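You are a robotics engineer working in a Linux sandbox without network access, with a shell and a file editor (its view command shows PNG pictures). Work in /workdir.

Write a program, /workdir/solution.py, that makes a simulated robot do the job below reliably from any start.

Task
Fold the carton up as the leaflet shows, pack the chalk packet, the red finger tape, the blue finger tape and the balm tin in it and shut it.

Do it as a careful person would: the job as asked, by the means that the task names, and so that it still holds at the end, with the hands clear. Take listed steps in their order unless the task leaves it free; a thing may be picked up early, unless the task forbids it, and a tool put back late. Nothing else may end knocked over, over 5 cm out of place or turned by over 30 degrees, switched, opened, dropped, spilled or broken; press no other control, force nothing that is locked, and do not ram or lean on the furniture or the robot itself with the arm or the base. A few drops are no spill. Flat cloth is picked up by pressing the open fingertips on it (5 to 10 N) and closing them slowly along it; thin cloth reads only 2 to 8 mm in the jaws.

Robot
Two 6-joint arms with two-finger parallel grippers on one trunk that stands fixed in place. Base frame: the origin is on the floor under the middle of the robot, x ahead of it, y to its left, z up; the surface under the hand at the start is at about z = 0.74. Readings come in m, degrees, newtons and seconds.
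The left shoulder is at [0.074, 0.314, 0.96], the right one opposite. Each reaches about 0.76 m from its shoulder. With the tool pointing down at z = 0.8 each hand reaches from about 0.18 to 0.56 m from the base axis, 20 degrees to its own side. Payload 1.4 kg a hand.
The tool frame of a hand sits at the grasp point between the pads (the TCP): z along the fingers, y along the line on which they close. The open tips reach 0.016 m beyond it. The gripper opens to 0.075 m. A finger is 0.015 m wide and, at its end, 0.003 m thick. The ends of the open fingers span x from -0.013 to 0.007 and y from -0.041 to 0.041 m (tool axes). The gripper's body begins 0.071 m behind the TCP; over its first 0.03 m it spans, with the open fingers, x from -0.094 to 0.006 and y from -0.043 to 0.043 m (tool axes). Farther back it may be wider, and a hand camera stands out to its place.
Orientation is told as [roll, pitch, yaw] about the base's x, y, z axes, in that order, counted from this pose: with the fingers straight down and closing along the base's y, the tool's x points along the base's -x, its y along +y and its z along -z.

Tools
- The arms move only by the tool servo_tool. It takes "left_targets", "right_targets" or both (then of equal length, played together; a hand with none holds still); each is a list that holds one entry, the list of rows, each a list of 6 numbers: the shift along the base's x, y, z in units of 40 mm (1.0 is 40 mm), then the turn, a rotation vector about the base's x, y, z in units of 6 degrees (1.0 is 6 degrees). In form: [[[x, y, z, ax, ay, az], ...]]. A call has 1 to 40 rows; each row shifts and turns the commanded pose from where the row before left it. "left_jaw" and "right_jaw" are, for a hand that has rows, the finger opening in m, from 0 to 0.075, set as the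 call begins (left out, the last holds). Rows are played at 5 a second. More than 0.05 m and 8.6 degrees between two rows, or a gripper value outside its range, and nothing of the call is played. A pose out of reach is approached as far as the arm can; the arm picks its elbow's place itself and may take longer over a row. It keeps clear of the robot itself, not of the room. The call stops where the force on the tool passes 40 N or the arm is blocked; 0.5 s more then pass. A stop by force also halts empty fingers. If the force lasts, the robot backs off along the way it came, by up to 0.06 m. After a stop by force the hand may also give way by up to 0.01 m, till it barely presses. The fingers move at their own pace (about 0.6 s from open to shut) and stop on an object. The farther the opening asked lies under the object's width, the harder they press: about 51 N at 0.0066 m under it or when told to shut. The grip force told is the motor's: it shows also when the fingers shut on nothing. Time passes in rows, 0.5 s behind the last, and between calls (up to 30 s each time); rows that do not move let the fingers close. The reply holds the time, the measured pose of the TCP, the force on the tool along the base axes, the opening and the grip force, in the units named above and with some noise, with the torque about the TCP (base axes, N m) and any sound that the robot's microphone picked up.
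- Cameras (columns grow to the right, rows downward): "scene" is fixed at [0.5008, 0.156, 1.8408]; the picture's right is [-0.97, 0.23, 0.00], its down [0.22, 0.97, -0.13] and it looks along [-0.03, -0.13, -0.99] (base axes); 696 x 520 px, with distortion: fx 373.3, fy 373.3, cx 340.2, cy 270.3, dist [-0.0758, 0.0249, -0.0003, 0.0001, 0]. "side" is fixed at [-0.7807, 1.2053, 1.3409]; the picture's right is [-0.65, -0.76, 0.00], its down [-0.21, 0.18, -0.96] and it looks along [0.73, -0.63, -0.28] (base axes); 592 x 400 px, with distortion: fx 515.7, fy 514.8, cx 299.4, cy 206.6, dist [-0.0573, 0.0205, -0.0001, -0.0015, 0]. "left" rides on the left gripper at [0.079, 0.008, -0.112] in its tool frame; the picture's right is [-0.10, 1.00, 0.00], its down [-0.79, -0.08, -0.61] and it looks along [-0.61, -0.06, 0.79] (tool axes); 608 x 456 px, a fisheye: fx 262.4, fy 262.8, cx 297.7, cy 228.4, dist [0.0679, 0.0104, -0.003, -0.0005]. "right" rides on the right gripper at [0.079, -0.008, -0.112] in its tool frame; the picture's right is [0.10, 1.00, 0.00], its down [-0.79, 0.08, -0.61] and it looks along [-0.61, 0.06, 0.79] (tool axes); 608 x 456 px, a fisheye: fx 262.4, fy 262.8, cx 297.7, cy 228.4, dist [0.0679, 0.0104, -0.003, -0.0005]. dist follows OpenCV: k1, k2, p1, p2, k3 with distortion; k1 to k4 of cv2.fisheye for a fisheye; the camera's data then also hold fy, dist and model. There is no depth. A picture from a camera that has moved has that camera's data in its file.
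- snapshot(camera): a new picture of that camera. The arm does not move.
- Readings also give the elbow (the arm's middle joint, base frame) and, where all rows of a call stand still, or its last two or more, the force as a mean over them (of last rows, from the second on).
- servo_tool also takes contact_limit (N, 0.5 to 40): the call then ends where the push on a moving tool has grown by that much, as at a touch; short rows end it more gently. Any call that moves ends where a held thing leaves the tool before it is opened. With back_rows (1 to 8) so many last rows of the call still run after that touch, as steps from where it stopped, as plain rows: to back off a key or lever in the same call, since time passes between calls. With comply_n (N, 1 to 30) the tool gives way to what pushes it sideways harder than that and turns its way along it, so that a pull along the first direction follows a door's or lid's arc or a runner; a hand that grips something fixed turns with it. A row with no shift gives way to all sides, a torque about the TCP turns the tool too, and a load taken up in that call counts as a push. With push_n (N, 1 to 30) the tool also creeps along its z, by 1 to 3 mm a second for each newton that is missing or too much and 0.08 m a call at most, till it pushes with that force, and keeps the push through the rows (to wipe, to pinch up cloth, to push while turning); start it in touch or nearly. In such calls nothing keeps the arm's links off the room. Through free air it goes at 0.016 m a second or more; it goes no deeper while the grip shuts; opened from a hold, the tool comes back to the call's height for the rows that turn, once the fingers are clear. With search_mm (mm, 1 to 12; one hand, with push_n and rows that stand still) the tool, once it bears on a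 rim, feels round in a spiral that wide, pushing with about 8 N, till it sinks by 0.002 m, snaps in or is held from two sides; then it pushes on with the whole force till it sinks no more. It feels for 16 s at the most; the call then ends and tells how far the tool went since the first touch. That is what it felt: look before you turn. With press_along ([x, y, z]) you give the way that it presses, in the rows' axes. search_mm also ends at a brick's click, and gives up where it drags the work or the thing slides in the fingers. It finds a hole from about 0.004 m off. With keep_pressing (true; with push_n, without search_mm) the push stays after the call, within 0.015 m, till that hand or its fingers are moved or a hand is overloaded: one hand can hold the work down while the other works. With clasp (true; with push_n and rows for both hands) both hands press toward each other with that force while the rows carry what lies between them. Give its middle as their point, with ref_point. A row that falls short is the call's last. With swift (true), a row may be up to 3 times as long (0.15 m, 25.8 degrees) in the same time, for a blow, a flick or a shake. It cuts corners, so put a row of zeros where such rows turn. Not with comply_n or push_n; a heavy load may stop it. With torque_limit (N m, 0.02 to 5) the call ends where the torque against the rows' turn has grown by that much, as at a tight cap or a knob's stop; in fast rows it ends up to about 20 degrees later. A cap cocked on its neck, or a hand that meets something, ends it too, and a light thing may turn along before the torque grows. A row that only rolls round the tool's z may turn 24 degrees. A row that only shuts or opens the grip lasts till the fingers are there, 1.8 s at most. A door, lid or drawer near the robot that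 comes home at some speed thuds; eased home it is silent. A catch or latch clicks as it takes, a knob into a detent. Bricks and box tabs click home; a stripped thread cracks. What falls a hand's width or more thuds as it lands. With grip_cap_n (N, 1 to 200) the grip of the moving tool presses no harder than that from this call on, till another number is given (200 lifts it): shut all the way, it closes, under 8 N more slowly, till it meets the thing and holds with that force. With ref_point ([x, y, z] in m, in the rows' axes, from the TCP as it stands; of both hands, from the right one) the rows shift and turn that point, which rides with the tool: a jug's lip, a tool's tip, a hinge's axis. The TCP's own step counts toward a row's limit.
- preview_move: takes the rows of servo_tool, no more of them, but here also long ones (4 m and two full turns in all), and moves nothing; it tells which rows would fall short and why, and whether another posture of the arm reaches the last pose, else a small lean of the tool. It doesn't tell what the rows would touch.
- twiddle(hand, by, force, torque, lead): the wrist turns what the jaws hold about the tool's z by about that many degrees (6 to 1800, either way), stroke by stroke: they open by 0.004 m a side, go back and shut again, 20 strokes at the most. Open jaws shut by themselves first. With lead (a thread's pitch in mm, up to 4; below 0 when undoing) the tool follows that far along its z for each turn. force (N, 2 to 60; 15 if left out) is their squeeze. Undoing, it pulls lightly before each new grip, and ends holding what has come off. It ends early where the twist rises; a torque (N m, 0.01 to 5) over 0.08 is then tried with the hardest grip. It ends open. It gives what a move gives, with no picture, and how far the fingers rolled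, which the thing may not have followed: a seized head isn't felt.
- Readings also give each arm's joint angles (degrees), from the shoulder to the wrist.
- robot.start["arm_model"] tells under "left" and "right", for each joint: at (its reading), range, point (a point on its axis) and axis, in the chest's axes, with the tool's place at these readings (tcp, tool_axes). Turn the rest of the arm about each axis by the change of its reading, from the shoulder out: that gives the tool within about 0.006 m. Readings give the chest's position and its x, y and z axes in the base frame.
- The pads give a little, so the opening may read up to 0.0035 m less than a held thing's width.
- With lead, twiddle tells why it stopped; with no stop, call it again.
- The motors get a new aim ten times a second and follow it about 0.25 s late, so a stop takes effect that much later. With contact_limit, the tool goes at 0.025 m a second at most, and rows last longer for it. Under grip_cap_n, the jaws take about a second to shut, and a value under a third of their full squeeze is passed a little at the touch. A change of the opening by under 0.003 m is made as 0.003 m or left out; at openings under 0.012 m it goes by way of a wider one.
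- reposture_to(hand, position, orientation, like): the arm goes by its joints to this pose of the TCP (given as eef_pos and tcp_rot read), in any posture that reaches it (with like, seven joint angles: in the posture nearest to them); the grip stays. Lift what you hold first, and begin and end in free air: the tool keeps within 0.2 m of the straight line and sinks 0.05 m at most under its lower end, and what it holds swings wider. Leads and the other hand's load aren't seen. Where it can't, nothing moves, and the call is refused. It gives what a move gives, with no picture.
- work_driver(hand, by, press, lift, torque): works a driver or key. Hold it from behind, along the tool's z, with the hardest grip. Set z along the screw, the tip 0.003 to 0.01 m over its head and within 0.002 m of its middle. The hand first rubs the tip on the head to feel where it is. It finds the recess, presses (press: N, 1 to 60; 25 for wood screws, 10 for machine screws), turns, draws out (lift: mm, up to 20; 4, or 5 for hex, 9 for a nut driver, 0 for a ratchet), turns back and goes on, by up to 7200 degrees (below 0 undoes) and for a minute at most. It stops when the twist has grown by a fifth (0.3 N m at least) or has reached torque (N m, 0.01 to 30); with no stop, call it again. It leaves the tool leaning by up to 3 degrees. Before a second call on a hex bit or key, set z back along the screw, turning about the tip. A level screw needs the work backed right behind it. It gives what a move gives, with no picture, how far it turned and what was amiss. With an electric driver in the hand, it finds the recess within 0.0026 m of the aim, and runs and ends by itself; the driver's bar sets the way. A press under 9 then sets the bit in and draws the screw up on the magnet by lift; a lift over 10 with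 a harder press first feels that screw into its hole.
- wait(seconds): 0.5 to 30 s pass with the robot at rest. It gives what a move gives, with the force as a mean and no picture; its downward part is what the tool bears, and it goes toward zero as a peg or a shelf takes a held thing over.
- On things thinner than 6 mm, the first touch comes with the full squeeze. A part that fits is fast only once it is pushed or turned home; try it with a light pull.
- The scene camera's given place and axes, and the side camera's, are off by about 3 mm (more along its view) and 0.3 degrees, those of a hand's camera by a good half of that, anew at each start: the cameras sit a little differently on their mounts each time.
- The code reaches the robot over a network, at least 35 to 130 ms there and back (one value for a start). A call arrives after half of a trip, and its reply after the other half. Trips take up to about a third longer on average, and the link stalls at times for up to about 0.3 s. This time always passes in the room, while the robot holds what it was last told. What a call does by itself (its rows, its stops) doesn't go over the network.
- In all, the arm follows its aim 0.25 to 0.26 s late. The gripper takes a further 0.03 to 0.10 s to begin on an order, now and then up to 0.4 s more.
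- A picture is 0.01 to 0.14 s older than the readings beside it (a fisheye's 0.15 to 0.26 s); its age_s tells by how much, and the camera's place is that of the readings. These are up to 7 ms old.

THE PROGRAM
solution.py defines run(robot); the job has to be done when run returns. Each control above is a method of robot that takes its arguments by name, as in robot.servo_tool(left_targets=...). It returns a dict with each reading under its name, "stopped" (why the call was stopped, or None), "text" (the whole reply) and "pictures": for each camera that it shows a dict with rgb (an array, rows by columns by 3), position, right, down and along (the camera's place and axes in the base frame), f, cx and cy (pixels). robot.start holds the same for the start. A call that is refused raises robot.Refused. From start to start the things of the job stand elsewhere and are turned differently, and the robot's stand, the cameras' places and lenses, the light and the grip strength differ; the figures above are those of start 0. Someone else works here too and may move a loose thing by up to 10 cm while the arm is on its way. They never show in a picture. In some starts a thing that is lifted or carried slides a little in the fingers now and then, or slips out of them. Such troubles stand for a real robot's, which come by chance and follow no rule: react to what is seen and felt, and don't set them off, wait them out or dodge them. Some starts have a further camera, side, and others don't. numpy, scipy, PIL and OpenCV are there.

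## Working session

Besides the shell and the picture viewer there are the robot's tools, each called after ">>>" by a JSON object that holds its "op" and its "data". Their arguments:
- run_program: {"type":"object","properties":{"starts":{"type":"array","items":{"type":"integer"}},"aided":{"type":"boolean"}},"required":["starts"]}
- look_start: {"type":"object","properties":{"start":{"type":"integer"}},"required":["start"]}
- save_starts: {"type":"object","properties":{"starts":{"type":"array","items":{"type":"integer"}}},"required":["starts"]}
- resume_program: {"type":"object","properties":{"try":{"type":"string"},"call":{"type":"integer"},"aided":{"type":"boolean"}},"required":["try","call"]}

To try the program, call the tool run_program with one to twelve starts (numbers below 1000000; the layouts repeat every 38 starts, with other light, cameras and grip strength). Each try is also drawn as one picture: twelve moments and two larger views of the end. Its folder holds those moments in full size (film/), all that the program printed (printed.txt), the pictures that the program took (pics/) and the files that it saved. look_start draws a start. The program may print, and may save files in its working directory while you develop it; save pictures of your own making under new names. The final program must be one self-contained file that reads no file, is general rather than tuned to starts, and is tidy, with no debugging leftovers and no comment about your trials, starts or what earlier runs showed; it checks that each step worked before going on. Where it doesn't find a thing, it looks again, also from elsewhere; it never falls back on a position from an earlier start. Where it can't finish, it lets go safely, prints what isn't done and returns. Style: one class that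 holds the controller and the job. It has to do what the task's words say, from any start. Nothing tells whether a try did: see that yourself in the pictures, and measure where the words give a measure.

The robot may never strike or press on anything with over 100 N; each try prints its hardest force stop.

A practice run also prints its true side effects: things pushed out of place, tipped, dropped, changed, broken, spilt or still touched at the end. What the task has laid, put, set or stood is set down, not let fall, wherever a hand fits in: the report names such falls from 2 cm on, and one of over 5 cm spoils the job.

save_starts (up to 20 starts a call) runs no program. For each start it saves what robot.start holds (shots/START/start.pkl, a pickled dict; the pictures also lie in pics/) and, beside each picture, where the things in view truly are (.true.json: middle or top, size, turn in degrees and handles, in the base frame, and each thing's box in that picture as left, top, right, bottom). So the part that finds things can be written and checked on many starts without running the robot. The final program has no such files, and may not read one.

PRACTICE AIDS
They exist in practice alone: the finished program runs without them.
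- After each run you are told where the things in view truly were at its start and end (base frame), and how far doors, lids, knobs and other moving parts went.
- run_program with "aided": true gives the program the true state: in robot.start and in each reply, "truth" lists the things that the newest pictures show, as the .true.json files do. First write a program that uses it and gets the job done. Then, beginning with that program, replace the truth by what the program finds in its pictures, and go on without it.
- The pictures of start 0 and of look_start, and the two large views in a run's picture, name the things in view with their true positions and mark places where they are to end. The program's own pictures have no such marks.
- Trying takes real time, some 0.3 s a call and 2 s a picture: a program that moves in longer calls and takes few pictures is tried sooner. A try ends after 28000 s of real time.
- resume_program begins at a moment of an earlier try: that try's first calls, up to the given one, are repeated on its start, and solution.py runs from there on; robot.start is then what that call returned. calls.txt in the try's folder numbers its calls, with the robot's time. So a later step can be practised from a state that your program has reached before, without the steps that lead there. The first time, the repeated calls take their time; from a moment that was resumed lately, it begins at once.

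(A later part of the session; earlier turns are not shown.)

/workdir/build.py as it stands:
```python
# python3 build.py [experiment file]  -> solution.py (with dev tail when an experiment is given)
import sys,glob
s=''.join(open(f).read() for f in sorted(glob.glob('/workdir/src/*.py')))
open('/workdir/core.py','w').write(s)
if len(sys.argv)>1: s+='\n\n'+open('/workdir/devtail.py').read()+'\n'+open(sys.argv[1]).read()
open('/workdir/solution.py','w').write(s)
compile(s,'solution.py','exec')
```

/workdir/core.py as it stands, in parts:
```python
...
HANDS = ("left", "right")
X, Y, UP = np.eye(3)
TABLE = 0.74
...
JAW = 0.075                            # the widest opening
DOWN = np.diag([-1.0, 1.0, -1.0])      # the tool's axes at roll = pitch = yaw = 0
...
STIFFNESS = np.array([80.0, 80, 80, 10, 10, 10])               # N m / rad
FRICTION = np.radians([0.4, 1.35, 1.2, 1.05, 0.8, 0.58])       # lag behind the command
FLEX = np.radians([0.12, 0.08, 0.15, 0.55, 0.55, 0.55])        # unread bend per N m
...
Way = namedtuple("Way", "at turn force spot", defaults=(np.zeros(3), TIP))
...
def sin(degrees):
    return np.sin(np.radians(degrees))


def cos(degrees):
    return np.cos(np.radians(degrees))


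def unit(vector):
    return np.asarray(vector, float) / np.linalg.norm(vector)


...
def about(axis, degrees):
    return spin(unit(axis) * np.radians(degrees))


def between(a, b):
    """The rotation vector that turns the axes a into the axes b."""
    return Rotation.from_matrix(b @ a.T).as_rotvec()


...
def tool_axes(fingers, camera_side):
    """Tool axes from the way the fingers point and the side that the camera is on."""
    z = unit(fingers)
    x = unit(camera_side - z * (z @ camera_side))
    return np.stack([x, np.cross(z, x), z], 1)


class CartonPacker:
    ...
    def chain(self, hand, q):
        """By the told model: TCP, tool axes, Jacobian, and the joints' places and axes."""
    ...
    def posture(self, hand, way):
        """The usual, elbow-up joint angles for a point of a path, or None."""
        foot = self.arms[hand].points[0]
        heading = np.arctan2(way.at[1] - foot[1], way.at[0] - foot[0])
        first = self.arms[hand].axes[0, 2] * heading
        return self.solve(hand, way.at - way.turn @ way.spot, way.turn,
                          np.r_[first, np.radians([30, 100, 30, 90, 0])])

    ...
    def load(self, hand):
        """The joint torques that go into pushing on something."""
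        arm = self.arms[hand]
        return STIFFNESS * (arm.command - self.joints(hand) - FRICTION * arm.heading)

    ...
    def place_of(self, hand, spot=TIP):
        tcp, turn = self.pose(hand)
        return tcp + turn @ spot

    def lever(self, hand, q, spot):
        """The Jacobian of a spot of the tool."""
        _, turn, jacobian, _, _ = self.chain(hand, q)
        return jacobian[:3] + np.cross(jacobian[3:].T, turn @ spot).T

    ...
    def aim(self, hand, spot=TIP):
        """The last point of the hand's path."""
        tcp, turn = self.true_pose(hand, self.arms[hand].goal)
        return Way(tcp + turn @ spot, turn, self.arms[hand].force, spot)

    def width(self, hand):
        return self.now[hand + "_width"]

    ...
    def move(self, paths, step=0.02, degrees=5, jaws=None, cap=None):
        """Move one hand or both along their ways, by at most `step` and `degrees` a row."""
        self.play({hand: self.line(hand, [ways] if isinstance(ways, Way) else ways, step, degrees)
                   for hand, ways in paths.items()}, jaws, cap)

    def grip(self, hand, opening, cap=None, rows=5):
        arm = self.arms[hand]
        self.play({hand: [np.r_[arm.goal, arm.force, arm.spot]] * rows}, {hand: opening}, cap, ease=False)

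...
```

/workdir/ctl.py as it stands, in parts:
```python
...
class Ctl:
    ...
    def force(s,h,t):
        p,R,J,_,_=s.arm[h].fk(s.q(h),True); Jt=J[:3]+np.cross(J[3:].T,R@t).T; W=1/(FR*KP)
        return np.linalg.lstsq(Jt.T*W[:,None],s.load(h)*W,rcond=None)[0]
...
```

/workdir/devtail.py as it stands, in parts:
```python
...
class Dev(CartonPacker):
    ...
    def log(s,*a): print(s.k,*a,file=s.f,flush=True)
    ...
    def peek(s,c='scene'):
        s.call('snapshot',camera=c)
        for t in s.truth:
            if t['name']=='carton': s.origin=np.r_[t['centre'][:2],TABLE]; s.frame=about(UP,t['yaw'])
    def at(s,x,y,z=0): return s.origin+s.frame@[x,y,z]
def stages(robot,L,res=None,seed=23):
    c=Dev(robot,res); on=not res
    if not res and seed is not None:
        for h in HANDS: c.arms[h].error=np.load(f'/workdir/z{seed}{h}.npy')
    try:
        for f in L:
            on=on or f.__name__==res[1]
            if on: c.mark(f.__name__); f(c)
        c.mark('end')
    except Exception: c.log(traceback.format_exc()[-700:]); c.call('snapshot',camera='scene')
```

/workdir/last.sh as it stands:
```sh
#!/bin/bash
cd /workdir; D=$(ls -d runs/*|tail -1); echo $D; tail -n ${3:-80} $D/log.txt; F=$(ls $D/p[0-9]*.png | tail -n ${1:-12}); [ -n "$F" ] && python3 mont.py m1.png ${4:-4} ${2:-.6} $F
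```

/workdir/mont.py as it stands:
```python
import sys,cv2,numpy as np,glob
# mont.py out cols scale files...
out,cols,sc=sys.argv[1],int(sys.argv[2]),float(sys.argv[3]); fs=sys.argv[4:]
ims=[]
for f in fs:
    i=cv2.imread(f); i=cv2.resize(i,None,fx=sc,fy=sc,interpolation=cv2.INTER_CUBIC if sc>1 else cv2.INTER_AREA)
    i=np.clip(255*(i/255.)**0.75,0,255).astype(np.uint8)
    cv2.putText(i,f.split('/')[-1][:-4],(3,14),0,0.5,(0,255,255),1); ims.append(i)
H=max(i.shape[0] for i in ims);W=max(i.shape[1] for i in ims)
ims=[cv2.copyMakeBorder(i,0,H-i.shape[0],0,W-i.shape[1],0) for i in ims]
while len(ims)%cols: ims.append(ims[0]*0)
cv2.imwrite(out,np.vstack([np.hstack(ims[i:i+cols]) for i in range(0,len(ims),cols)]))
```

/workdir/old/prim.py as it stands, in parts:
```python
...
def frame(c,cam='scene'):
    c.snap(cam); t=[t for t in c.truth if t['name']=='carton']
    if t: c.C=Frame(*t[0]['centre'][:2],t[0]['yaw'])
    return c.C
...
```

>>> {"op": "run_program", "data": {"starts": [23], "aided": true}}

```text
start 23: the program ran to its end; ended at 67 s after 57 calls; force stops 0; side effects: none; picture: runs/022_start23/film.png
truly, at the start (base frame, m): carton middle [0.348, 0.058, 0.741], turned -174.0 degrees; chalk packet middle [0.317, 0.348, 0.752], turned -179.0 degrees; carton inside top [0.348, 0.057, 0.743], turned -174.0 degrees; finger tape middle [0.357, 0.425, 0.75], turned -7.0 degrees; finger tape middle [0.62, -0.343, 0.75], turned 4.0 degrees; balm tin middle [0.534, -0.228, 0.75], turned 34.0 degrees; carton inner wall middle [0.332, 0.219, 0.741], turned to -0.0 degrees (shut 90.0, open 0.0); carton wall top middle [0.335, 0.192, 0.741], turned to -0.0 degrees (shut 90.0, open 0.0); carton front wall middle [0.338, 0.164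, 0.741], turned to -0.0 degrees (shut 90.0, open 0.0); carton left front ear middle [0.458, 0.177, 0.741], turned to -0.0 degrees (shut 90.0, open 0.0); carton right back ear middle [0.238, -0.059, 0.741], turned to 0.0 degrees (shut 90.0, open 0.0); carton right front ear middle [0.217, 0.153, 0.741], turned to -0.0 degrees (shut 90.0, open 0.0); carton right lid wing middle [0.259, -0.162, 0.741], turned to 0.0 degrees (shut 90.0, open 0.0); carton back wall middle [0.359, -0.047, 0.741], turned to -0.0 degrees (shut 90.0, open 0.0); carton right side middle [0.228, 0.046, 0.741], turned to 0.0 degrees (shut 90.0, open 0.0); carton lid middle [0.369, -0.148, 0.741], turned to 0.0 degrees (shut 90.0, open 0.0)
truly, at the end (base frame, m): carton middle [0.332, 0.054, 0.742], turned -174.0 degrees; chalk packet middle [0.317, 0.348, 0.752], turned -179.0 degrees; carton inside top [0.332, 0.052, 0.743], turned -174.0 degrees; finger tape middle [0.357, 0.425, 0.75], turned -7.0 degrees; finger tape middle [0.62, -0.343, 0.75], turned 4.0 degrees; balm tin middle [0.534, -0.228, 0.75], turned 34.0 degrees; carton left side middle [0.45, 0.066, 0.751], turned to 21.7 degrees (shut 90.0, open 0.0); carton left front ear middle [0.439, 0.173, 0.751], turned to -0.0 degrees (shut 90.0, open 0.0); carton left back ear middle [0.461, -0.039, 0.751], turned to 0.0 degrees (shut 90.0, open 0.0); carton lid flap middle [0.362, -0.248, 0.741], turned to 0.0 degrees (shut 90.0, open 0.0); carton front wall middle [0.321, 0.16, 0.742], turned to 0.0 degrees (shut 90.0, open 0.0); carton wall top middle [0.318, 0.187, 0.742], turned to -0.0 degrees (shut 90.0, open 0.0); carton back wall middle [0.342, -0.052, 0.742], turned to -0.0 degrees (shut 90.0, open 0.0); carton right lid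 wing middle [0.242, -0.167, 0.742], turned to 0.0 degrees (shut 90.0, open 0.0); carton inner wall middle [0.315, 0.215, 0.742], turned to -0.0 degrees (shut 90.0, open 0.0); carton lid middle [0.352, -0.152, 0.741], turned to 0.0 degrees (shut 90.0, open 0.0)
truly, parts that move: carton inner wall turns from 90 (shut) to 0 (open) degrees: -0 at the start, -0 to -0 on the way, -0 at the end; carton wall top turns from 90 (shut) to 0 (open) degrees: -0 at the start, -0 to -0 on the way, -0 at the end; carton front wall turns from 90 (shut) to 0 (open) degrees: -0 at the start, -0 to -0 on the way, 0 at the end; carton left front ear turns from 90 (shut) to 0 (open) degrees: -0 at the start, -0 to -0 on the way, -0 at the end; carton right back ear turns from 90 (shut) to 0 (open) degrees: 0 at the start, 0 to 0 on the way, 0 at the end; carton right front ear turns from 90 (shut) to 0 (open) degrees: -0 at the start, -0 to -0 on the way, -0 at the end; carton right lid wing turns from 90 (shut) to 0 (open) degrees: 0 at the start, 0 to 0 on the way, 0 at the end; carton back wall turns from 90 (shut) to 0 (open) degrees: -0 at the start, -0 to -0 on the way, -0 at the end
```

```bash
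cd /workdir; ./last.sh 12 .6 80 4
```

```text
runs/022_start23
0 #### stage far
1     scene  ([0.348, 0.058, 0.741], -174.0, 0)
3 r [ 296. -301.  876.] err [-4.4 -0.8 -4.1] dr [-0.  1. -0.] F [1. 0. 3.] w 74.9 g 0.0
5 l [425.  83. 813.] err [ 2.4 -2.7  0.4] dr [-1. -0.  0.] F [-0.  0. -0.] w 74.9 g 0.0
7 l [420.  86. 747.] err [-2.1  0.5 -1.7] dr [-0.  0. -0.] F [0. 0. 1.] w 74.9 g 0.0
9 l [449.  88. 742.] err [-0.4 -1.  -0.2] dr [ 0. -1. -0.] F [ -0.   0. -21.] w 74.6 g 0.0
10 l [449.  87. 742.] err [-0.1 -1.6  0.1] dr [ 0. -1. -0.] F [ -0.   0. -21.] w 71.4 g 7.3
11     left  ([0.349, 0.058, 0.741], -174.0, 0)
11 d 0.022200000000000004
13 l [424.  84. 745.] err [ 0.2 -0.7  2.1] dr [-1. -0. -0.] F [ -0.   0. -20.] w 70.4 g 11.9
13 rho 8 exp w 71.1 exp a 12
14     left ls=14 ([0.349, 0.058, 0.741], -174.0, 0)
16 l [423.  82. 744.] err [-0.5 -2.2  1.3] dr [-1. -0. -0.] F [ -0.   1. -20.] w 60.2 g 0.1
16 rho 20 exp w 69.5 exp a 29
17     left ls=9 ([0.349, 0.058, 0.741], -174.0, 0)
19 l [412.  82. 736.] err [-12.1  -2.8  -6.7] dr [-1.  2. -0.] F [  0.   1. -20.] w 19.8 g 0.0
19 rho 32 exp w 66.6 exp a 46
20     left ls=9 ([0.35, 0.059, 0.741], -175.0, 0)
22 l [427.  81. 745.] err [ 2.6 -3.2  2.2] dr [-0. -1. -0.] F [ -0.   1. -21.] w 18.9 g 0.0
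22 rho 45 exp w 62.3 exp a 64
23     left ls=9 ([0.35, 0.059, 0.741], -174.0, 0)
25 l [425.  88. 745.] err [0.7 3.8 2. ] dr [ 1. -1.  0.] F [-0.  0. -2.] w 20.5 g 0.0
27 l [425.  83. 747.] err [ 1.2 -1.2  0. ] dr [-0. -0.  0.] F [ 0. -0.  0.] w 74.9 g 0.0
29 l [426.  83. 824.] err [ 2.  -1.7  0.7] dr [-0. -0.  0.] F [ 0.  0. -1.] w 74.9 g 0.1
30     left ls=9 ([0.349, 0.057, 0.742], -175.0, 0)
32 l [419.  84. 813.] err [-3.7  0.2 -0.3] dr [0. 1. 0.] F [ 1. -0. -0.] w 74.9 g 0.0
34 l [421.  83. 748.] err [-2.  -0.8 -1.2] dr [-0.  0. -0.] F [0. 0. 1.] w 74.9 g 0.0
36 l [422.  80. 744.] err [-1.2 -3.1  0.5] dr [-0.  0. -0.] F [ -0.   0. -20.] w 74.9 g 0.0
37 l [421.  81. 743.] err [-2.2 -2.8  0.2] dr [-0.  0. -0.] F [ -0.   0. -20.] w 73.0 g 11.3
38     left ls=9 ([0.35, 0.057, 0.741], -175.0, 0)
38 d 0.024366100769012765
40 l [422.  80. 744.] err [ 0.1 -0.4  0.9] dr [-0.  0. -0.] F [ -0.   0. -20.] w 73.0 g 11.3
40 rho 0.1 exp w 73.0 exp a 9
41     left ls=9 ([0.349, 0.057, 0.741], -175.0, 0)
43 l [423.  80. 745.] err [ 1.1 -1.1  2.3] dr [-1. -1. -0.] F [ -1.   0. -20.] w 71.0 g 9.6
43 rho 10 exp w 71.8 exp a 24
44     left ls=25 ([0.349, 0.057, 0.741], -175.0, 0)
46 l [425.  79. 745.] err [ 3.4 -1.8  2.4] dr [-1. -1. -0.] F [ -1.   0. -20.] w 65.3 g 6.7
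46 rho 20 exp w 69.5 exp a 39
47     left ls=40 ([0.349, 0.057, 0.741], -175.0, 0)
49 l [431.  79. 743.] err [ 9.1 -1.9  0.5] dr [-2. -2.  0.] F [ -3.   0. -17.] w 53.1 g 5.1
49 rho 30 exp w 66.2 exp a 54
50     left ls=48 ([0.347, 0.057, 0.741], -174.0, 0)
52 l [427.  81. 745.] err [5.  0.5 1.6] dr [-0. -2.  0.] F [-1.  0. -1.] w 29.4 g 0.1
54 l [424.  79. 750.] err [ 2.  -2.   2.7] dr [-0. -0.  0.] F [ 0.  0. -0.] w 74.6 g 0.0
56 l [425.  79. 824.] err [ 3.1 -1.8  0.6] dr [-0. -1.  0.] F [-0.  0. -0.] w 74.6 g 0.0
57     left ls=22 ([0.332, 0.054, 0.742], -174.0, 0)
57 #### stage end
```

View /workdir/m1.png

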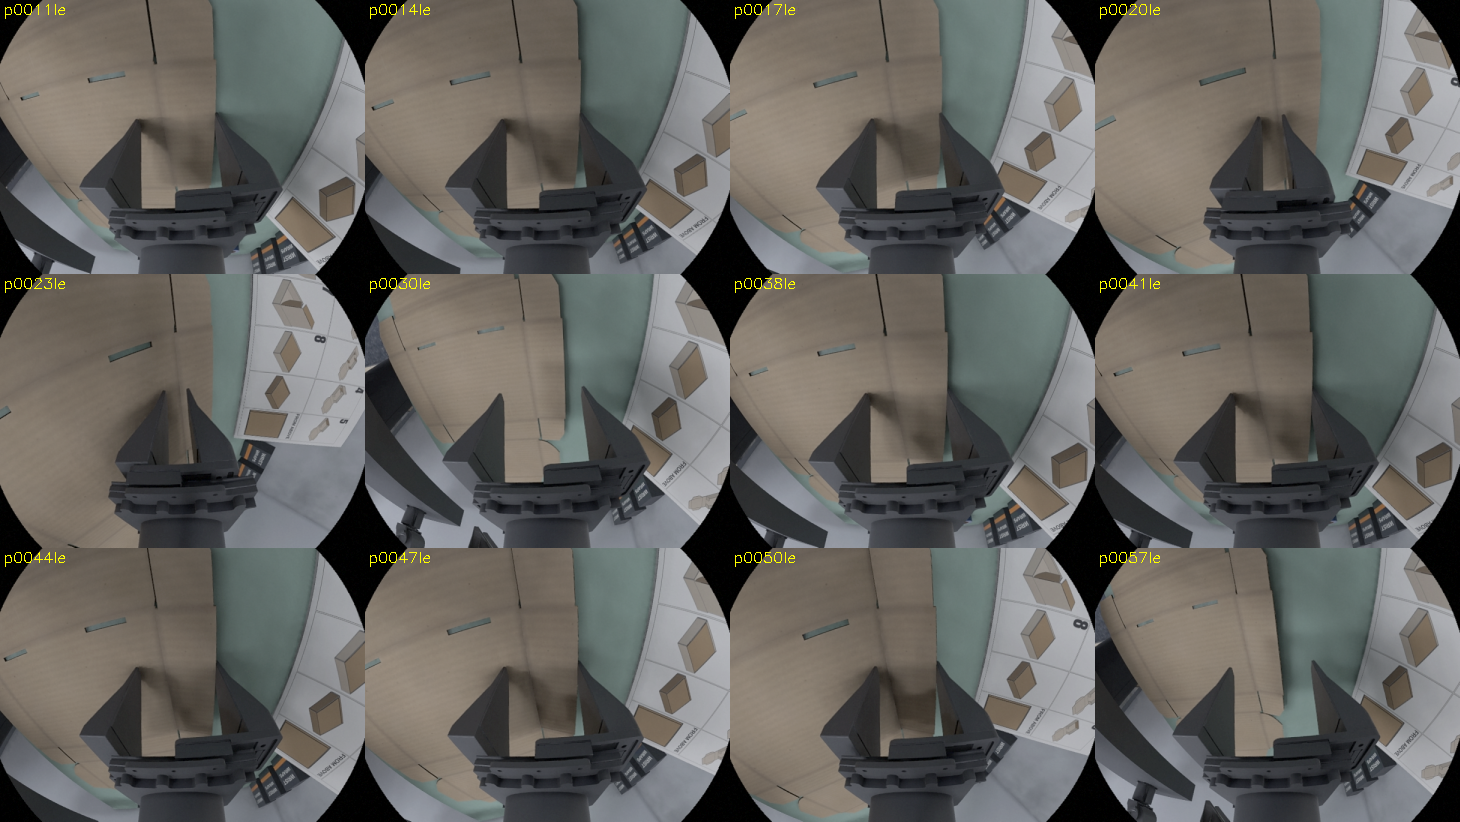

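```bash
cd /workdir; python3 - <<'EOF'
import pickle,glob
for f in sorted(glob.glob('runs/022*/p0*le.pkl')):
    n=pickle.load(open(f,'rb'))['now']; print(f[-11:-4],n['time'],n['left_wrist_force'],n['left_width'],n['left_gripper_force'])
EOF
```

```text
Traceback (most recent call last):
  File "<stdin>", line 3, in <module>
KeyError: 'time'
```

```bash
cd /workdir; cat > e1.py <<'EOF'
def pinch(c,h,H,u,r,cam,a0,rolls,P=25,N=7,F=3,name='',shut=None):
    e=np.cross(UP,u); e*=np.sign(e@cam)
    T=lambda rho:tool_axes(u*sin(rho)-UP*cos(rho),e)
    sg=np.sign(T(0)[:,1]@u); B=lambda w:np.array([0,-sg*(w/2+.001),.016])
    d=JAW-r*cos(a0)-.005; b=H-u*d+.003*UP; r0=-2.2 if a0<3 else 0
    c.quiet=True
    c.move({h:Way(b+.07*UP,T(r0),spot=B(JAW))},jaws={h:JAW})
    c.move({h:Way(b+.006*UP,T(r0),spot=B(JAW))},step=.012)
    mid=B(JAW)*[1,.3,1] if a0<3 else B(JAW)
    c.move({h:Way(b+T(r0)@(mid-B(JAW)),T(r0),-P*UP,mid)},step=.004); c.quiet=False
    c.grip(h,.045,cap=N,rows=8); w=c.width(h); c.log(c.now[h+'_wrist_force'])
    d=w-r*cos(a0); hh=r*sin(a0); b=c.place_of(h,B(w)); b[2]=TABLE+.003; c.log('d',d)
    W=lambda rho:d*cos(rho)+np.sqrt(max(0,r*r-(d*sin(rho)+hh)**2))
    last=r0
    for rho in rolls:
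        c.move({h:[Way(b,T(x),-P*UP-u*F,B(min(W(x),c.width(h)))) for x in np.linspace(last,rho,4)[1:]]},degrees=3,jaws={h:0.02}); last=rho
        c.log('rho',rho,'exp w',round(W(rho)*1e3,1),'exp a',round(rho+np.degrees(np.arcsin(min(1,(d*sin(rho)+hh)/r)))),c.now[h+'_wrist_force']); c.peek(h)
    if shut:
        for N in shut:
            c.grip(h,.005,cap=N,rows=10); c.peek(h)
    w=c.width(h); c.quiet=True
    c.move({h:Way(b,T(last),-P*UP,spot=B(w))},jaws={h:min(JAW,w+.012)},cap=200); c.move({h:Way(b+.004*UP,T(last),spot=B(JAW))},jaws={h:JAW})
    c.move({h:Way(b+.08*UP,T(0),spot=B(JAW))}); c.peek(h)
def far(c):
    c.peek(); c.move({'right':Way([.3,-.3,.88],DOWN)})
    pinch(c,'left',c.at(-.0965,-.02),-c.frame[:,0],.0492,Y,0,(20,45))
def far2(c):
    pinch(c,'left',c.at(-.0965,-.02),-c.frame[:,0],.0492,Y,c.ang['left side'],(15,30,42),shut=(7,12))
def run(robot): stages(robot,[far,far2])
EOF
python3 build.py e1.py
```

```text
(no output)
```

>>> {"op": "run_program", "data": {"starts": [23], "aided": true}}

```text
start 23: the program ran to its end; ended at 68 s after 50 calls; force stops 0; side effects: none; picture: runs/023_start23/film.png
truly, at the start (base frame, m): carton middle [0.348, 0.058, 0.741], turned -174.0 degrees; chalk packet middle [0.317, 0.348, 0.752], turned -179.0 degrees; carton inside top [0.348, 0.057, 0.743], turned -174.0 degrees; finger tape middle [0.357, 0.425, 0.75], turned -7.0 degrees; finger tape middle [0.62, -0.343, 0.75], turned 4.0 degrees; balm tin middle [0.534, -0.228, 0.75], turned 34.0 degrees; carton inner wall middle [0.332, 0.219, 0.741], turned to -0.0 degrees (shut 90.0, open 0.0); carton wall top middle [0.335, 0.192, 0.741], turned to -0.0 degrees (shut 90.0, open 0.0); carton front wall middle [0.338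, 0.164, 0.741], turned to -0.0 degrees (shut 90.0, open 0.0); carton left front ear middle [0.458, 0.177, 0.741], turned to -0.0 degrees (shut 90.0, open 0.0); carton right back ear middle [0.238, -0.059, 0.741], turned to 0.0 degrees (shut 90.0, open 0.0); carton right front ear middle [0.217, 0.153, 0.741], turned to -0.0 degrees (shut 90.0, open 0.0); carton right lid wing middle [0.259, -0.162, 0.741], turned to 0.0 degrees (shut 90.0, open 0.0); carton back wall middle [0.359, -0.047, 0.741], turned to -0.0 degrees (shut 90.0, open 0.0); carton right side middle [0.228, 0.046, 0.741], turned to 0.0 degrees (shut 90.0, open 0.0); carton lid middle [0.369, -0.148, 0.741], turned to 0.0 degrees (shut 90.0, open 0.0)
truly, at the end (base frame, m): carton middle [0.336, 0.055, 0.742], turned -173.0 degrees; chalk packet middle [0.317, 0.348, 0.752], turned -179.0 degrees; carton inside top [0.336, 0.053, 0.743], turned -173.0 degrees; finger tape middle [0.357, 0.425, 0.75], turned -7.0 degrees; finger tape middle [0.62, -0.343, 0.75], turned 4.0 degrees; balm tin middle [0.534, -0.228, 0.75], turned 34.0 degrees; carton left side middle [0.453, 0.069, 0.754], turned to 29.3 degrees (shut 90.0, open 0.0); carton left front ear middle [0.44, 0.176, 0.753], turned to -0.0 degrees (shut 90.0, open 0.0); carton left back ear middle [0.466, -0.036, 0.753], turned to 0.0 degrees (shut 90.0, open 0.0); carton lid flap middle [0.373, -0.247, 0.742], turned to 0.0 degrees (shut 90.0, open 0.0); carton front wall middle [0.323, 0.16, 0.742], turned to 0.1 degrees (shut 90.0, open 0.0); carton wall top middle [0.32, 0.188, 0.742], turned to -0.0 degrees (shut 90.0, open 0.0); carton back wall middle [0.349, -0.051, 0.742], turned to -0.0 degrees (shut 90.0, open 0.0); carton right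 lid wing middle [0.252, -0.168, 0.742], turned to 0.0 degrees (shut 90.0, open 0.0); carton inner wall middle [0.316, 0.215, 0.742], turned to -0.0 degrees (shut 90.0, open 0.0); carton lid middle [0.361, -0.151, 0.741], turned to 0.0 degrees (shut 90.0, open 0.0)
truly, parts that move: carton inner wall turns from 90 (shut) to 0 (open) degrees: -0 at the start, -0 to -0 on the way, -0 at the end; carton wall top turns from 90 (shut) to 0 (open) degrees: -0 at the start, -0 to -0 on the way, -0 at the end; carton front wall turns from 90 (shut) to 0 (open) degrees: -0 at the start, -0 to 0.2 on the way, 0.1 at the end; carton left front ear turns from 90 (shut) to 0 (open) degrees: -0 at the start, -0 to -0 on the way, -0 at the end; carton right back ear turns from 90 (shut) to 0 (open) degrees: 0 at the start, 0 to 0 on the way, 0 at the end; carton right front ear turns from 90 (shut) to 0 (open) degrees: -0 at the start, -0 to 0.1 on the way, 0.1 at the end; carton right lid wing turns from 90 (shut) to 0 (open) degrees: 0 at the start, 0 to 0 on the way, 0 at the end; carton back wall turns from 90 (shut) to 0 (open) degrees: -0 at the start, -0 to 0.1 on the way, -0 at the end
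```

```bash
cd /workdir; ./last.sh 12 .6 80 4
```

```text
runs/023_start23
0 #### stage far
1     scene  ([0.348, 0.058, 0.741], -174.0, 0)
3 r [ 296. -301.  876.] err [-4.1 -0.7 -3.7] dr [-0.  1. -0.] F [0. 0. 3.] w 74.9 g 0.0
10 l [447.  88. 741.] err [-0.9 -0.9 -0.8] dr [ 0. -1. -0.] F [ -1.   1. -26.] w 73.0 g 8.0
10 [-0.1, 0.1, 30.4]
10 d 0.023799999999999995
12 l [410.  81. 741.] err [-11.4  -4.1  -1.8] dr [-1.  1. -0.] F [ -3.   1. -26.] w 44.8 g 0.1
12 rho 20 exp w 70.9 exp a 30 [0.8, -1.8, 23.5]
13     left ls=6 ([0.349, 0.058, 0.741], -174.0, 0)
15 l [411.  79. 733.] err [-10.7  -6.4 -10.1] dr [-1.  3. -1.] F [ -2.   2. -25.] w 17.6 g 0.2
15 rho 45 exp w 63.1 exp a 65 [2.4, -2.2, 26.7]
16     left ls=6 ([0.349, 0.058, 0.741], -174.0, 0)
23     left ls=6 ([0.349, 0.058, 0.742], -174.0, 0)
23 #### stage far2
30 l [419.  85. 743.] err [-2.6 -0.6 -0.4] dr [-0.  0. -0.] F [ -0.   0. -25.] w 73.9 g 6.5
30 [2.1, -1.1, 29.6]
30 d 0.02497857314864632
32 l [421.  82. 745.] err [ 1.3 -3.6  2.3] dr [-1. -0. -1.] F [ -4.   0. -25.] w 71.4 g 2.2
32 rho 15 exp w 71.9 exp a 29 [6.5, -1.6, 24.0]
33     left ls=31 ([0.349, 0.058, 0.741], -174.0, 0)
35 l [424.  79. 745.] err [ 4.5 -6.5  2.1] dr [-2. -1. -1.] F [ -5.   0. -24.] w 60.8 g 8.1
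35 rho 30 exp w 67.5 exp a 51 [6.6, -1.8, 21.6]
36     left ls=48 ([0.346, 0.058, 0.741], -174.0, 0)
38 l [426.  77. 745.] err [ 5.8 -8.6  2.2] dr [-3. -1. -1.] F [ -6.   0. -22.] w 53.4 g 6.6
38 rho 42 exp w 62.6 exp a 68 [7.8, -0.7, 21.9]
39     left ls=58 ([0.342, 0.056, 0.741], -174.0, 0)
40 l [426.  77. 745.] err [ 6.  -8.7  2.2] dr [-3. -1. -1.] F [ -6.   0. -22.] w 53.4 g 6.2
41     left ls=58 ([0.342, 0.056, 0.741], -174.0, 0)
42 l [426.  77. 744.] err [ 6.3 -8.4  1.5] dr [-3. -1. -1.] F [ -6.   0. -22.] w 50.9 g 8.3
43     left ls=55 ([0.339, 0.056, 0.741], -173.0, 0)
50     left ls=29 ([0.336, 0.055, 0.742], -173.0, 0)
50 #### stage end
```

```bash
cd /workdir
cat > x_prim.py <<'EOF'
def sgn(h): return 1 if h=='left' else -1
def lift(c,h,z=.09,turn=None):
    w=c.aim(h); c.move({h:[Way(w.at,w.turn),Way(np.r_[w.at[:2],TABLE+z],w.turn)]})
def park(c,h):
    lift(c,h,.13); c.move({h:Way(np.array([.33,.33*sgn(h),.88]),DOWN)})
def hold(c,h,P,R,F=22):
    q=c.quiet; c.quiet=True
    c.move({h:Way(P+.09*UP,R)},jaws={h:0},cap=200); c.move({h:Way(P+.009*UP,R)},step=.012); c.quiet=q; c.move({h:Way(P+.003*UP,R,-F*UP)},step=.004)
def drag(c,x,y,yaw,F=9):
    c.peek(); pts={'left':np.array([0,-.06,.003]),'right':np.array([0,.22,.003])}; D=about(UP,yaw); O=np.array([x,y,TABLE])
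    a={h:c.at(*pts[h]) for h in HANDS}; b={h:O+D@pts[h] for h in HANDS}; R=DOWN
    c.quiet=True
    c.move({h:Way(a[h]+.06*UP,R) for h in HANDS},jaws={h:0 for h in HANDS},cap=200); c.move({h:Way(a[h]+.006*UP,R) for h in HANDS},step=.012); c.quiet=False
    c.move({h:Way(a[h],R,-F*UP) for h in HANDS},step=.004)
    off={h:(c.place_of(h)-a[h])*[1,1,0] for h in HANDS}
    f={h:unit(b[h]-a[h])*F*.3-F*UP for h in HANDS}
    c.move({h:[Way(a[h],R,f[h]),Way(b[h],R,f[h])] for h in HANDS},step=.008)
    for i in range(2):
        miss={h:(b[h]+off[h]-c.place_of(h))*[1,1,0] for h in HANDS}
        if max(np.linalg.norm(m) for m in miss.values())<.003: break
        f={h:f[h]+miss[h]*150 for h in HANDS}; c.move({h:Way(b[h],R,f[h]) for h in HANDS})
    p={h:np.r_[c.place_of(h)[:2],TABLE+.003] for h in HANDS}
    c.move({h:[Way(p[h],R,-F*UP),Way(p[h],R),Way(p[h]+.1*UP,R)] for h in HANDS}); c.peek()
def pinch(c,h,H,u,r,cam,a0,top,P=25,N=9,F=3,deg=2):
    e=np.cross(UP,u); e*=np.sign(e@cam)
    T=lambda rho:tool_axes(u*sin(rho)-UP*cos(rho),e)
    sg=np.sign(T(0)[:,1]@u); B=lambda w:np.array([0,-sg*(w/2+.001),.016])
    d=JAW-r*cos(a0)-.005; b=H-u*d+.003*UP; r0=-2.2
    c.quiet=True
    c.move({h:Way(b+.05*UP,T(r0),spot=B(JAW))},jaws={h:JAW},cap=200)
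    c.move({h:Way(b+.006*UP,T(r0),spot=B(JAW))},step=.012)
    mid=B(JAW)*[1,.3,1]
    c.move({h:Way(b+T(r0)@(mid-B(JAW)),T(r0),-P*UP,mid)},step=.004)
    c.grip(h,.045,cap=N,rows=5); w=c.width(h)
    d=w-r*cos(a0); hh=r*sin(a0); b=c.place_of(h,B(w)); b[2]=TABLE+.003; out=f'pinch a0={a0:.0f} N={N} F={F} P={P} w0={w*1e3:.1f}'
    last=r0
    for rho in np.arange(12,top+1,11):
        c.move({h:Way(b,T(rho),-P*UP-u*F,B(c.width(h)-.002))},degrees=deg,jaws={h:0.035}); last=rho
        out+=f' | {rho} w{c.width(h)*1e3:.1f} g{c.now[h+"_gripper_force"]}'
        if c.width(h)<r-.003: break
    w=c.width(h)
    c.move({h:Way(b,T(last),-5*UP,spot=B(w))},jaws={h:JAW},cap=200)
    c.move({h:[Way(b+.004*UP,T(last),spot=B(JAW)),Way(b+.05*UP,T(last/2),spot=B(JAW))]}); c.quiet=False; c.log(out); c.peek(h)
def arc(c,h,H,u,r,cam,a0,end,lean=15,tilt=7,k=.22,N=5,g=None):
    w=JAW; e=np.cross(UP,u); e=e*np.sign(e@cam)
    R=about(np.cross(UP,e),lean)@tool_axes(-u*sin(tilt)-UP*cos(tilt),e)
    T=np.array([.002,np.sign(R[:,1]@u)*w/2,.016])
    rad=lambda a:u*cos(a)+UP*sin(a); tan=lambda a:-u*sin(a)+UP*cos(a)
    def P(a):
        m=min(.010,r*sin(a)-.002); return H+.0015*UP+(rad(a)*r-m*UP-u*m*sin(tilt) if a<86-tilt else rad(a)*(r-m)-tan(a)*.0015)
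    c.quiet=True
    c.move({h:Way(P(a0)+u*.012+.06*UP,R,spot=T)},jaws={h:w},cap=200); c.move({h:Way(P(a0)+u*.012,R,spot=T)},step=.012); c.quiet=False
    L=[Way(P(a0),R,-rad(a0)*N,T)]
    for a in np.linspace(a0+4,end,int((end-a0)/4)):
        n=N*np.clip((75-a)/40,0,1); L.append(Way(P(a),R,-rad(a)*n+tan(a)*k*min(1,(a-a0)/15)/(r-(.01 if a>80 else 0))*(.85 if a>50 else 1),T))
    c.move({h:L},step=.01); c.peek(h)
    c.move({h:[Way(H+rad(a)*(r-.008)-tan(a)*.003,R,spot=T) for a in np.arange(end,85,-12)]+[Way(H+u*.012+UP*.08,R,spot=T)]},step=.015); c.peek(h)
HR=about(X,30)@DOWN; HL=about(X,-30)@DOWN
def place(c): drag(c,.375,.09,180)
def pinches(c):
    c.move({'right':Way(np.array([.33,-.25,.88]),DOWN)})
    for s,n in((-1,'left side'),(1,'right side')):
        for i in range(4):
            a=c.ang.get(n,0)
            if a>18: break
            lift(c,'left',.06)
            pinch(c,'left',c.at(s*.0965,-.02),s*c.frame[:,0],.0492,Y,a,34)
def arcs(c):
    lift(c,'left',.1); c.move({'left':Way(c.at(0,-.1,.11),c.aim('left').turn)})
    hold(c,'right',c.at(0,.065),HR); c.peek('left')
    for s,n in((-1,'left side'),(1,'right side')):
        arc(c,'left',c.at(s*.0965,-.025),s*c.frame[:,0],.0492,Y,c.ang[n],145)
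EOF
cat x_prim.py > e1.py; echo "def run(robot): stages(robot,[place,pinches,arcs])" >> e1.py; python3 build.py e1.py
```

```text
(no output)
```

>>> {"op": "run_program", "data": {"starts": [23], "aided": true}}

```text
start 23: the program ran to its end; ended at 57 s after 46 calls; force stops 0; side effects: none; picture: runs/024_start23/film.png
truly, at the start (base frame, m): carton middle [0.348, 0.058, 0.741], turned -174.0 degrees; chalk packet middle [0.317, 0.348, 0.752], turned -179.0 degrees; carton inside top [0.348, 0.057, 0.743], turned -174.0 degrees; finger tape middle [0.357, 0.425, 0.75], turned -7.0 degrees; finger tape middle [0.62, -0.343, 0.75], turned 4.0 degrees; balm tin middle [0.534, -0.228, 0.75], turned 34.0 degrees; carton inner wall middle [0.332, 0.219, 0.741], turned to -0.0 degrees (shut 90.0, open 0.0); carton wall top middle [0.335, 0.192, 0.741], turned to -0.0 degrees (shut 90.0, open 0.0); carton front wall middle [0.338, 0.164, 0.741], turned to -0.0 degrees (shut 90.0, open 0.0); carton left front ear middle [0.458, 0.177, 0.741], turned to -0.0 degrees (shut 90.0, open 0.0); carton right back ear middle [0.238, -0.059, 0.741], turned to 0.0 degrees (shut 90.0, open 0.0); carton right front ear middle [0.217, 0.153, 0.741], turned to -0.0 degrees (shut 90.0, open 0.0); carton right lid wing middle [0.259, -0.162, 0.741], turned to 0.0 degrees (shut 90.0, open 0.0); carton back wall middle [0.359, -0.047, 0.741], turned to -0.0 degrees (shut 90.0, open 0.0); carton right side middle [0.228, 0.046, 0.741], turned to 0.0 degrees (shut 90.0, open 0.0); carton lid middle [0.369, -0.148, 0.741], turned to 0.0 degrees (shut 90.0, open 0.0)
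truly, at the end (base frame, m): carton middle [0.368, 0.083, 0.742], turned -178.0 degrees; chalk packet middle [0.317, 0.348, 0.752], turned -179.0 degrees; carton inside top [0.368, 0.082, 0.743], turned -178.0 degrees; finger tape middle [0.357, 0.425, 0.75], turned -7.0 degrees; finger tape middle [0.62, -0.343, 0.75], turned 4.0 degrees; balm tin middle [0.534, -0.228, 0.75], turned 34.0 degrees; carton right side middle [0.246, 0.079, 0.742], turned to 0.0 degrees (shut 90.0, open 0.0); carton right front ear middle [0.243, 0.186, 0.742], turned to 0.0 degrees (shut 90.0, open 0.0); carton right back ear middle [0.25, -0.027, 0.742], turned to 0.0 degrees (shut 90.0, open 0.0); carton front wall middle [0.364, 0.19, 0.742], turned to 0.0 degrees (shut 90.0, open 0.0); carton wall top middle [0.363, 0.218, 0.742], turned to -0.0 degrees (shut 90.0, open 0.0); carton lid flap middle [0.379, -0.22, 0.742], turned to 0.0 degrees (shut 90.0, open 0.0); carton inner wall middle [0.362, 0.245, 0.742], turned to -0.0 degrees (shut 90.0, open 0.0); carton back wall middle [0.371, -0.023, 0.742], turned to -0.0 degrees (shut 90.0, open 0.0); carton right lid wing middle [0.264, -0.131, 0.742], turned to 0.1 degrees (shut 90.0, open 0.0); carton lid middle [0.375, -0.124, 0.741], turned to 0.0 degrees (shut 90.0, open 0.0)
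truly, parts that move: carton inner wall turns from 90 (shut) to 0 (open) degrees: -0 at the start, -0 to -0 on the way, -0 at the end; carton wall top turns from 90 (shut) to 0 (open) degrees: -0 at the start, -0 to -0 on the way, -0 at the end; carton front wall turns from 90 (shut) to 0 (open) degrees: -0 at the start, -0 to -0 on the way, 0 at the end; carton left front ear turns from 90 (shut) to 0 (open) degrees: -0 at the start, -0 to -0 on the way, 0 at the end; carton right back ear turns from 90 (shut) to 0 (open) degrees: 0 at the start, 0 to 0 on the way, 0 at the end; carton right front ear turns from 90 (shut) to 0 (open) degrees: -0 at the start, -0 to -0 on the way, 0 at the end; carton right lid wing turns from 90 (shut) to 0 (open) degrees: 0 at the start, 0 to 0.1 on the way, 0.1 at the end; carton back wall turns from 90 (shut) to 0 (open) degrees: -0 at the start, -0 to -0 on the way, -0 at the end
```

```bash
cd /workdir; ./last.sh 12 .6 80 4
```

```text
runs/024_start23
0 #### stage place
1     scene  ([0.348, 0.058, 0.741], -174.0, 0)
7 l [336. 120. 741.] err [-5.3  2.7 -2.4] dr [0. 1. 0.] F [ 0.  0. -8.] w 0.0 g 39.4
7 r [ 367. -165.  742.] err [-4.3 -4.  -0.9] dr [-1.  0.  0.] F [-0.  0. -8.] w 0.0 g 37.1
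9 l [363. 148. 742.] err [-12.5  -1.7  -1.2] dr [-0.  3. -0.] F [ 3.  2. -9.] w 0.0 g 39.1
9 r [ 372. -140.  743.] err [-2.9 -9.9 -0.1] dr [-2.  1. -0.] F [  1.   4. -10.] w 0.0 g 37.6
11 l [363. 149. 742.] err [-12.4  -0.7  -1.3] dr [-0.  3. -0.] F [ 4.  3. -9.] w 0.0 g 39.1
11 r [ 373. -140.  743.] err [-2.3 -9.6  0.1] dr [-3.  1. -0.] F [  0.   5. -10.] w 0.0 g 37.0
13 l [365. 153. 742.] err [-9.5  2.9 -1.3] dr [-0.  3.  0.] F [  5.   3. -11.] w 0.0 g 39.5
13 r [ 373. -137.  743.] err [-1.9 -6.9 -0.3] dr [-2.  1.  0.] F [ 0.  6. -9.] w 0.0 g 36.8
15 l [366. 155. 843.] err [ 0.5  2.5 -0.1] dr [-0. -0. -0.] F [-0. -0. -1.] w 0.0 g 39.6
15 r [ 375. -137.  843.] err [ 1.6 -0.5 -0.3] dr [-0. -0.  0.] F [-0.  0.  0.] w 0.0 g 37.2
16     scene  ([0.368, 0.083, 0.742], -178.0, 0)
16 #### stage pinches
18 r [ 326. -253.  880.] err [-4.5 -2.6 -0.1] dr [-0.  1. -0.] F [0. 0. 0.] w 0.0 g 37.6
20 l [363. 155. 796.] err [-2.3  2.4 -3.6] dr [ 0.  1. -0.] F [ 0. -0.  1.] w 0.0 g 39.2
37 pinch a0=0 N=9 F=3 P=25 w0=73.0 | 12 w71.4 g8.6 | 23 w68.8 g8.5 | 34 w64.6 g7.7
38     left ls=22 ([0.368, 0.083, 0.742], -178.0, 0)
40 l [477. 107. 797.] err [-2.5  0.9 -3.1] dr [-0.  1. -0.] F [-0.  0.  1.] w 74.6 g 0.0
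45 !! SHORT left hand would fall short: row 4, 5, 6, 7, 8, 9, 10 (row 4: the arm would meet the robot's body; short by 0.006 m and 1.0 degrees; no clear posture reaches the last pose from here; it does with the tool turned by [15.0, 0.0, -2.0] degrees about the base axes)
45 :Way(b+T(r0)@(mid-B(JAW)),T(r0),-P*UP,mid)},step=.004)
    ~~~~~~^^^^^^^^^^^^^^^^^^^^^^^^^^^^^^^^^^^^^^^^^^^^^^^^^^^^^^^^^
  File "solution.py", line 216, in move
    self.play({hand: self.line(hand, [ways] if isinstance(ways, Way) else ways, step, degrees)
    ~~~~~~~~~^^^^^^^^^^^^^^^^^^^^^^^^^^^^^^^^^^^^^^^^^^^^^^^^^^^^^^^^^^^^^^^^^^^^^^^^^^^^^^^^^
               for hand, ways in paths.items()}, jaws, cap)
               ^^^^^^^^^^^^^^^^^^^^^^^^^^^^^^^^^^^^^^^^^^^^
  File "solution.py", line 290, in play
    super().play(plans,*a,**k)
    ~~~~~~~~~~~~^^^^^^^^^^^^^^
  File "solution.py", line 253, in play
    raise Fault("a move would fall short")
<run_path>.Fault: a move would fall short

46     scene  ([0.368, 0.083, 0.742], -178.0, 0)
```

```bash
cd /workdir; cat x_prim.py > e1.py; cat >> e1.py <<'EOF'
def cmd(c,h,w):
    q=c.posture(h,w)
    if q is None: return None
    return c.chain(h,q+w.force@c.lever(h,q,w.spot)*(1/STIFFNESS+FLEX)+FRICTION*[0,1,-1,0,0,0])[:2]
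def scan(c):
    c.move({'right':Way(np.array([.33,-.45,.88]),DOWN)})
    h='left'; R=tool_axes(-UP,Y); c.move({h:Way(np.array([.33,.12,.80]),R)})
    p0,R0=c.chain(h,c.arms[h].command)[:2]
    for P in(0,15,25):
      for lean in(-15,0,15):
        o=f'P={P} lean={lean}: '
        for y in(-.1,-.02,.06,.14,.22):
            lo,hi=.18,.34
            for i in range(5):
                x=(lo+hi)/2; w=Way(np.array([x,y,.743]),about(X,lean)@R,-P*UP); r=cmd(c,h,w); ok=False
                if r:
                    t=c.robot.preview_move(left_targets=[[list(np.r_[(r[0]-p0)/.04,np.degrees(between(R0,r[1]))/6])]])['text']; ok='would fall' not in t
                    if not ok: why=t[t.find('(row'):][8:50]
                if ok: hi=x
                else: lo=x
            r=cmd(c,h,Way(np.array([hi,y,.743]),about(X,lean)@R,-P*UP))
            o+=f' {hi:.3f}'+(f'({r[0][0]:.3f},{r[0][2]:.3f})' if r else '')
        c.log(o,why)
def run(robot): stages(robot,[scan])
EOF
python3 build.py e1.py
```

```text
(no output)
```

>>> {"op": "run_program", "data": {"starts": [23]}}

```text
start 23: the program ran to its end; ended at 19 s after 214 calls; force stops 0; side effects: none; picture: runs/025_start23/film.png
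truly, at the start (base frame, m): carton middle [0.348, 0.058, 0.741], turned -174.0 degrees; chalk packet middle [0.317, 0.348, 0.752], turned -179.0 degrees; carton inside top [0.348, 0.057, 0.743], turned -174.0 degrees; finger tape middle [0.357, 0.425, 0.75], turned -7.0 degrees; finger tape middle [0.62, -0.343, 0.75], turned 4.0 degrees; balm tin middle [0.534, -0.228, 0.75], turned 34.0 degrees; carton inner wall middle [0.332, 0.219, 0.741], turned to -0.0 degrees (shut 90.0, open 0.0); carton wall top middle [0.335, 0.192, 0.741], turned to -0.0 degrees (shut 90.0, open 0.0); carton front wall middle [0.338, 0.164, 0.741], turned to -0.0 degrees (shut 90.0, open 0.0); carton left front ear middle [0.458, 0.177, 0.741], turned to -0.0 degrees (shut 90.0, open 0.0); carton right back ear middle [0.238, -0.059, 0.741], turned to 0.0 degrees (shut 90.0, open 0.0); carton right front ear middle [0.217, 0.153, 0.741], turned to -0.0 degrees (shut 90.0, open 0.0); carton right lid wing middle [0.259, -0.162, 0.741], turned to 0.0 degrees (shut 90.0, open 0.0); carton back wall middle [0.359, -0.047, 0.741], turned to -0.0 degrees (shut 90.0, open 0.0); carton right side middle [0.228, 0.046, 0.741], turned to 0.0 degrees (shut 90.0, open 0.0); carton lid middle [0.369, -0.148, 0.741], turned to 0.0 degrees (shut 90.0, open 0.0)
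truly, at the end (base frame, m): carton middle [0.348, 0.058, 0.741], turned -174.0 degrees; chalk packet middle [0.317, 0.348, 0.752], turned -179.0 degrees; carton inside top [0.348, 0.057, 0.743], turned -174.0 degrees; finger tape middle [0.357, 0.425, 0.75], turned -7.0 degrees; finger tape middle [0.62, -0.343, 0.75], turned 4.0 degrees; balm tin middle [0.534, -0.228, 0.75], turned 34.0 degrees; carton front wall middle [0.338, 0.164, 0.741], turned to -0.0 degrees (shut 90.0, open 0.0); carton wall top middle [0.335, 0.192, 0.741], turned to -0.0 degrees (shut 90.0, open 0.0); carton inner wall middle [0.332, 0.219, 0.741], turned to -0.0 degrees (shut 90.0, open 0.0); carton right front ear middle [0.217, 0.153, 0.741], turned to -0.0 degrees (shut 90.0, open 0.0); carton right side middle [0.228, 0.046, 0.741], turned to 0.0 degrees (shut 90.0, open 0.0); carton left front ear middle [0.458, 0.177, 0.741], turned to -0.0 degrees (shut 90.0, open 0.0); carton left side middle [0.469, 0.07, 0.741], turned to 0.0 degrees (shut 90.0, open 0.0); carton back wall middle [0.359, -0.047, 0.741], turned to -0.0 degrees (shut 90.0, open 0.0); carton right back ear middle [0.238, -0.059, 0.741], turned to 0.0 degrees (shut 90.0, open 0.0); carton left back ear middle [0.479, -0.035, 0.741], turned to 0.0 degrees (shut 90.0, open 0.0)
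truly, parts that move: carton inner wall turns from 90 (shut) to 0 (open) degrees: -0 at the start, -0 to -0 on the way, -0 at the end; carton wall top turns from 90 (shut) to 0 (open) degrees: -0 at the start, -0 to -0 on the way, -0 at the end; carton front wall turns from 90 (shut) to 0 (open) degrees: -0 at the start, -0 to -0 on the way, -0 at the end; carton left front ear turns from 90 (shut) to 0 (open) degrees: -0 at the start, -0 to -0 on the way, -0 at the end; carton right back ear turns from 90 (shut) to 0 (open) degrees: 0 at the start, 0 to 0 on the way, 0 at the end; carton right front ear turns from 90 (shut) to 0 (open) degrees: -0 at the start, -0 to -0 on the way, -0 at the end; carton right lid wing turns from 90 (shut) to 0 (open) degrees: 0 at the start, 0 to 0 on the way, 0 at the end; carton back wall turns from 90 (shut) to 0 (open) degrees: -0 at the start, -0 to -0 on the way, -0 at the end
```

```bash
cd /workdir; ./last.sh 0 .6 80 4
```

```text
runs/025_start23
0 #### stage scan
2 r [ 325. -437.  884.] err [-4.6 12.7  4. ] dr [0. 1. 2.] F [-1. -1. -7.] w 74.9 g 0.0
4 l [327. 123. 797.] err [-2.8  3.4 -2.8] dr [-0.  1.  1.] F [-0. -0.  3.] w 74.9 g 0.0
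4 P=0 lean=-15:  0.245(0.230,0.762) 0.240(0.229,0.762) 0.235(0.228,0.762) 0.230(0.227,0.762) 0.230(0.233,0.761) the arm would meet the robot's body; short
4 P=0 lean=0:  0.250(0.234,0.760) 0.245(0.232,0.760) 0.240(0.230,0.759) 0.235(0.230,0.760) 0.230(0.230,0.760) the arm would meet the robot's body; short
4 P=0 lean=15:  0.340 0.245(0.230,0.756) 0.240(0.228,0.756) 0.235(0.227,0.756) 0.235(0.232,0.756) the arm would meet the robot's body; short
4 P=15 lean=-15:  0.260(0.223,0.713) 0.260(0.225,0.727) 0.255(0.222,0.737) 0.255(0.225,0.745) 0.250(0.225,0.749) the arm would meet the robot's body; short
4 P=15 lean=0:  0.245(0.216,0.712) 0.255(0.228,0.725) 0.250(0.227,0.736) 0.245(0.225,0.744) 0.245(0.228,0.748) the arm would meet the robot's body; short
4 P=15 lean=15:  0.340 0.230(0.209,0.714) 0.240(0.223,0.724) 0.240(0.228,0.732) 0.235(0.228,0.738) the arm would meet the robot's body; short
4 P=25 lean=-15:  0.240(0.190,0.691) 0.265(0.212,0.708) 0.270(0.217,0.723) 0.270(0.219,0.735) 0.265(0.219,0.741) the arm would meet the robot's body; short
4 P=25 lean=0:  0.225(0.188,0.685) 0.240(0.205,0.705) 0.255(0.221,0.720) 0.255(0.224,0.732) 0.255(0.225,0.740) the arm would meet the robot's body; short
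4 P=25 lean=15:  0.340 0.215(0.190,0.688) 0.225(0.205,0.705) 0.235(0.221,0.718) 0.235(0.226,0.727) the arm would meet the robot's body; short
4 #### stage endls: cannot access 'runs/025_start23/p[0-9]*.png': No such file or directory
```

```bash
cd /workdir
python3 - <<'EOF'
s=open('/workdir/x_prim.py').read()
s=s.replace("def drag(c,x,y,yaw,F=9)","def drag(c,x,y,yaw,F=6)").replace("*F*.3-F*UP","*F*.5-F*UP").replace("for i in range(2):\n        miss","for i in range(3):\n        miss").replace("miss[h]*150","miss[h]*200").replace("drag(c,.375,.09,180)","drag(c,.39,.09,180)")
open('/workdir/x_prim.py','w').write(s)
EOF
cat x_prim.py > e1.py; echo "def run(robot): stages(robot,[place,pinches,arcs])" >> e1.py; python3 build.py e1.py; sed -i 's/F=\$(ls \$D\/p\[0-9\]\*.png | tail/F=$(ls $D\/p[0-9]*.png 2>\/dev\/null| tail/' last.sh; sed -i 's/traceback.format_exc()\[-700:\]/"EXC "+" ".join(l.strip()[-40:] for l in traceback.format_exc().split("\\n") if "File" in l)+traceback.format_exc()[-200:]/' devtail.py; python3 build.py e1.py
```

```text
(no output)
```

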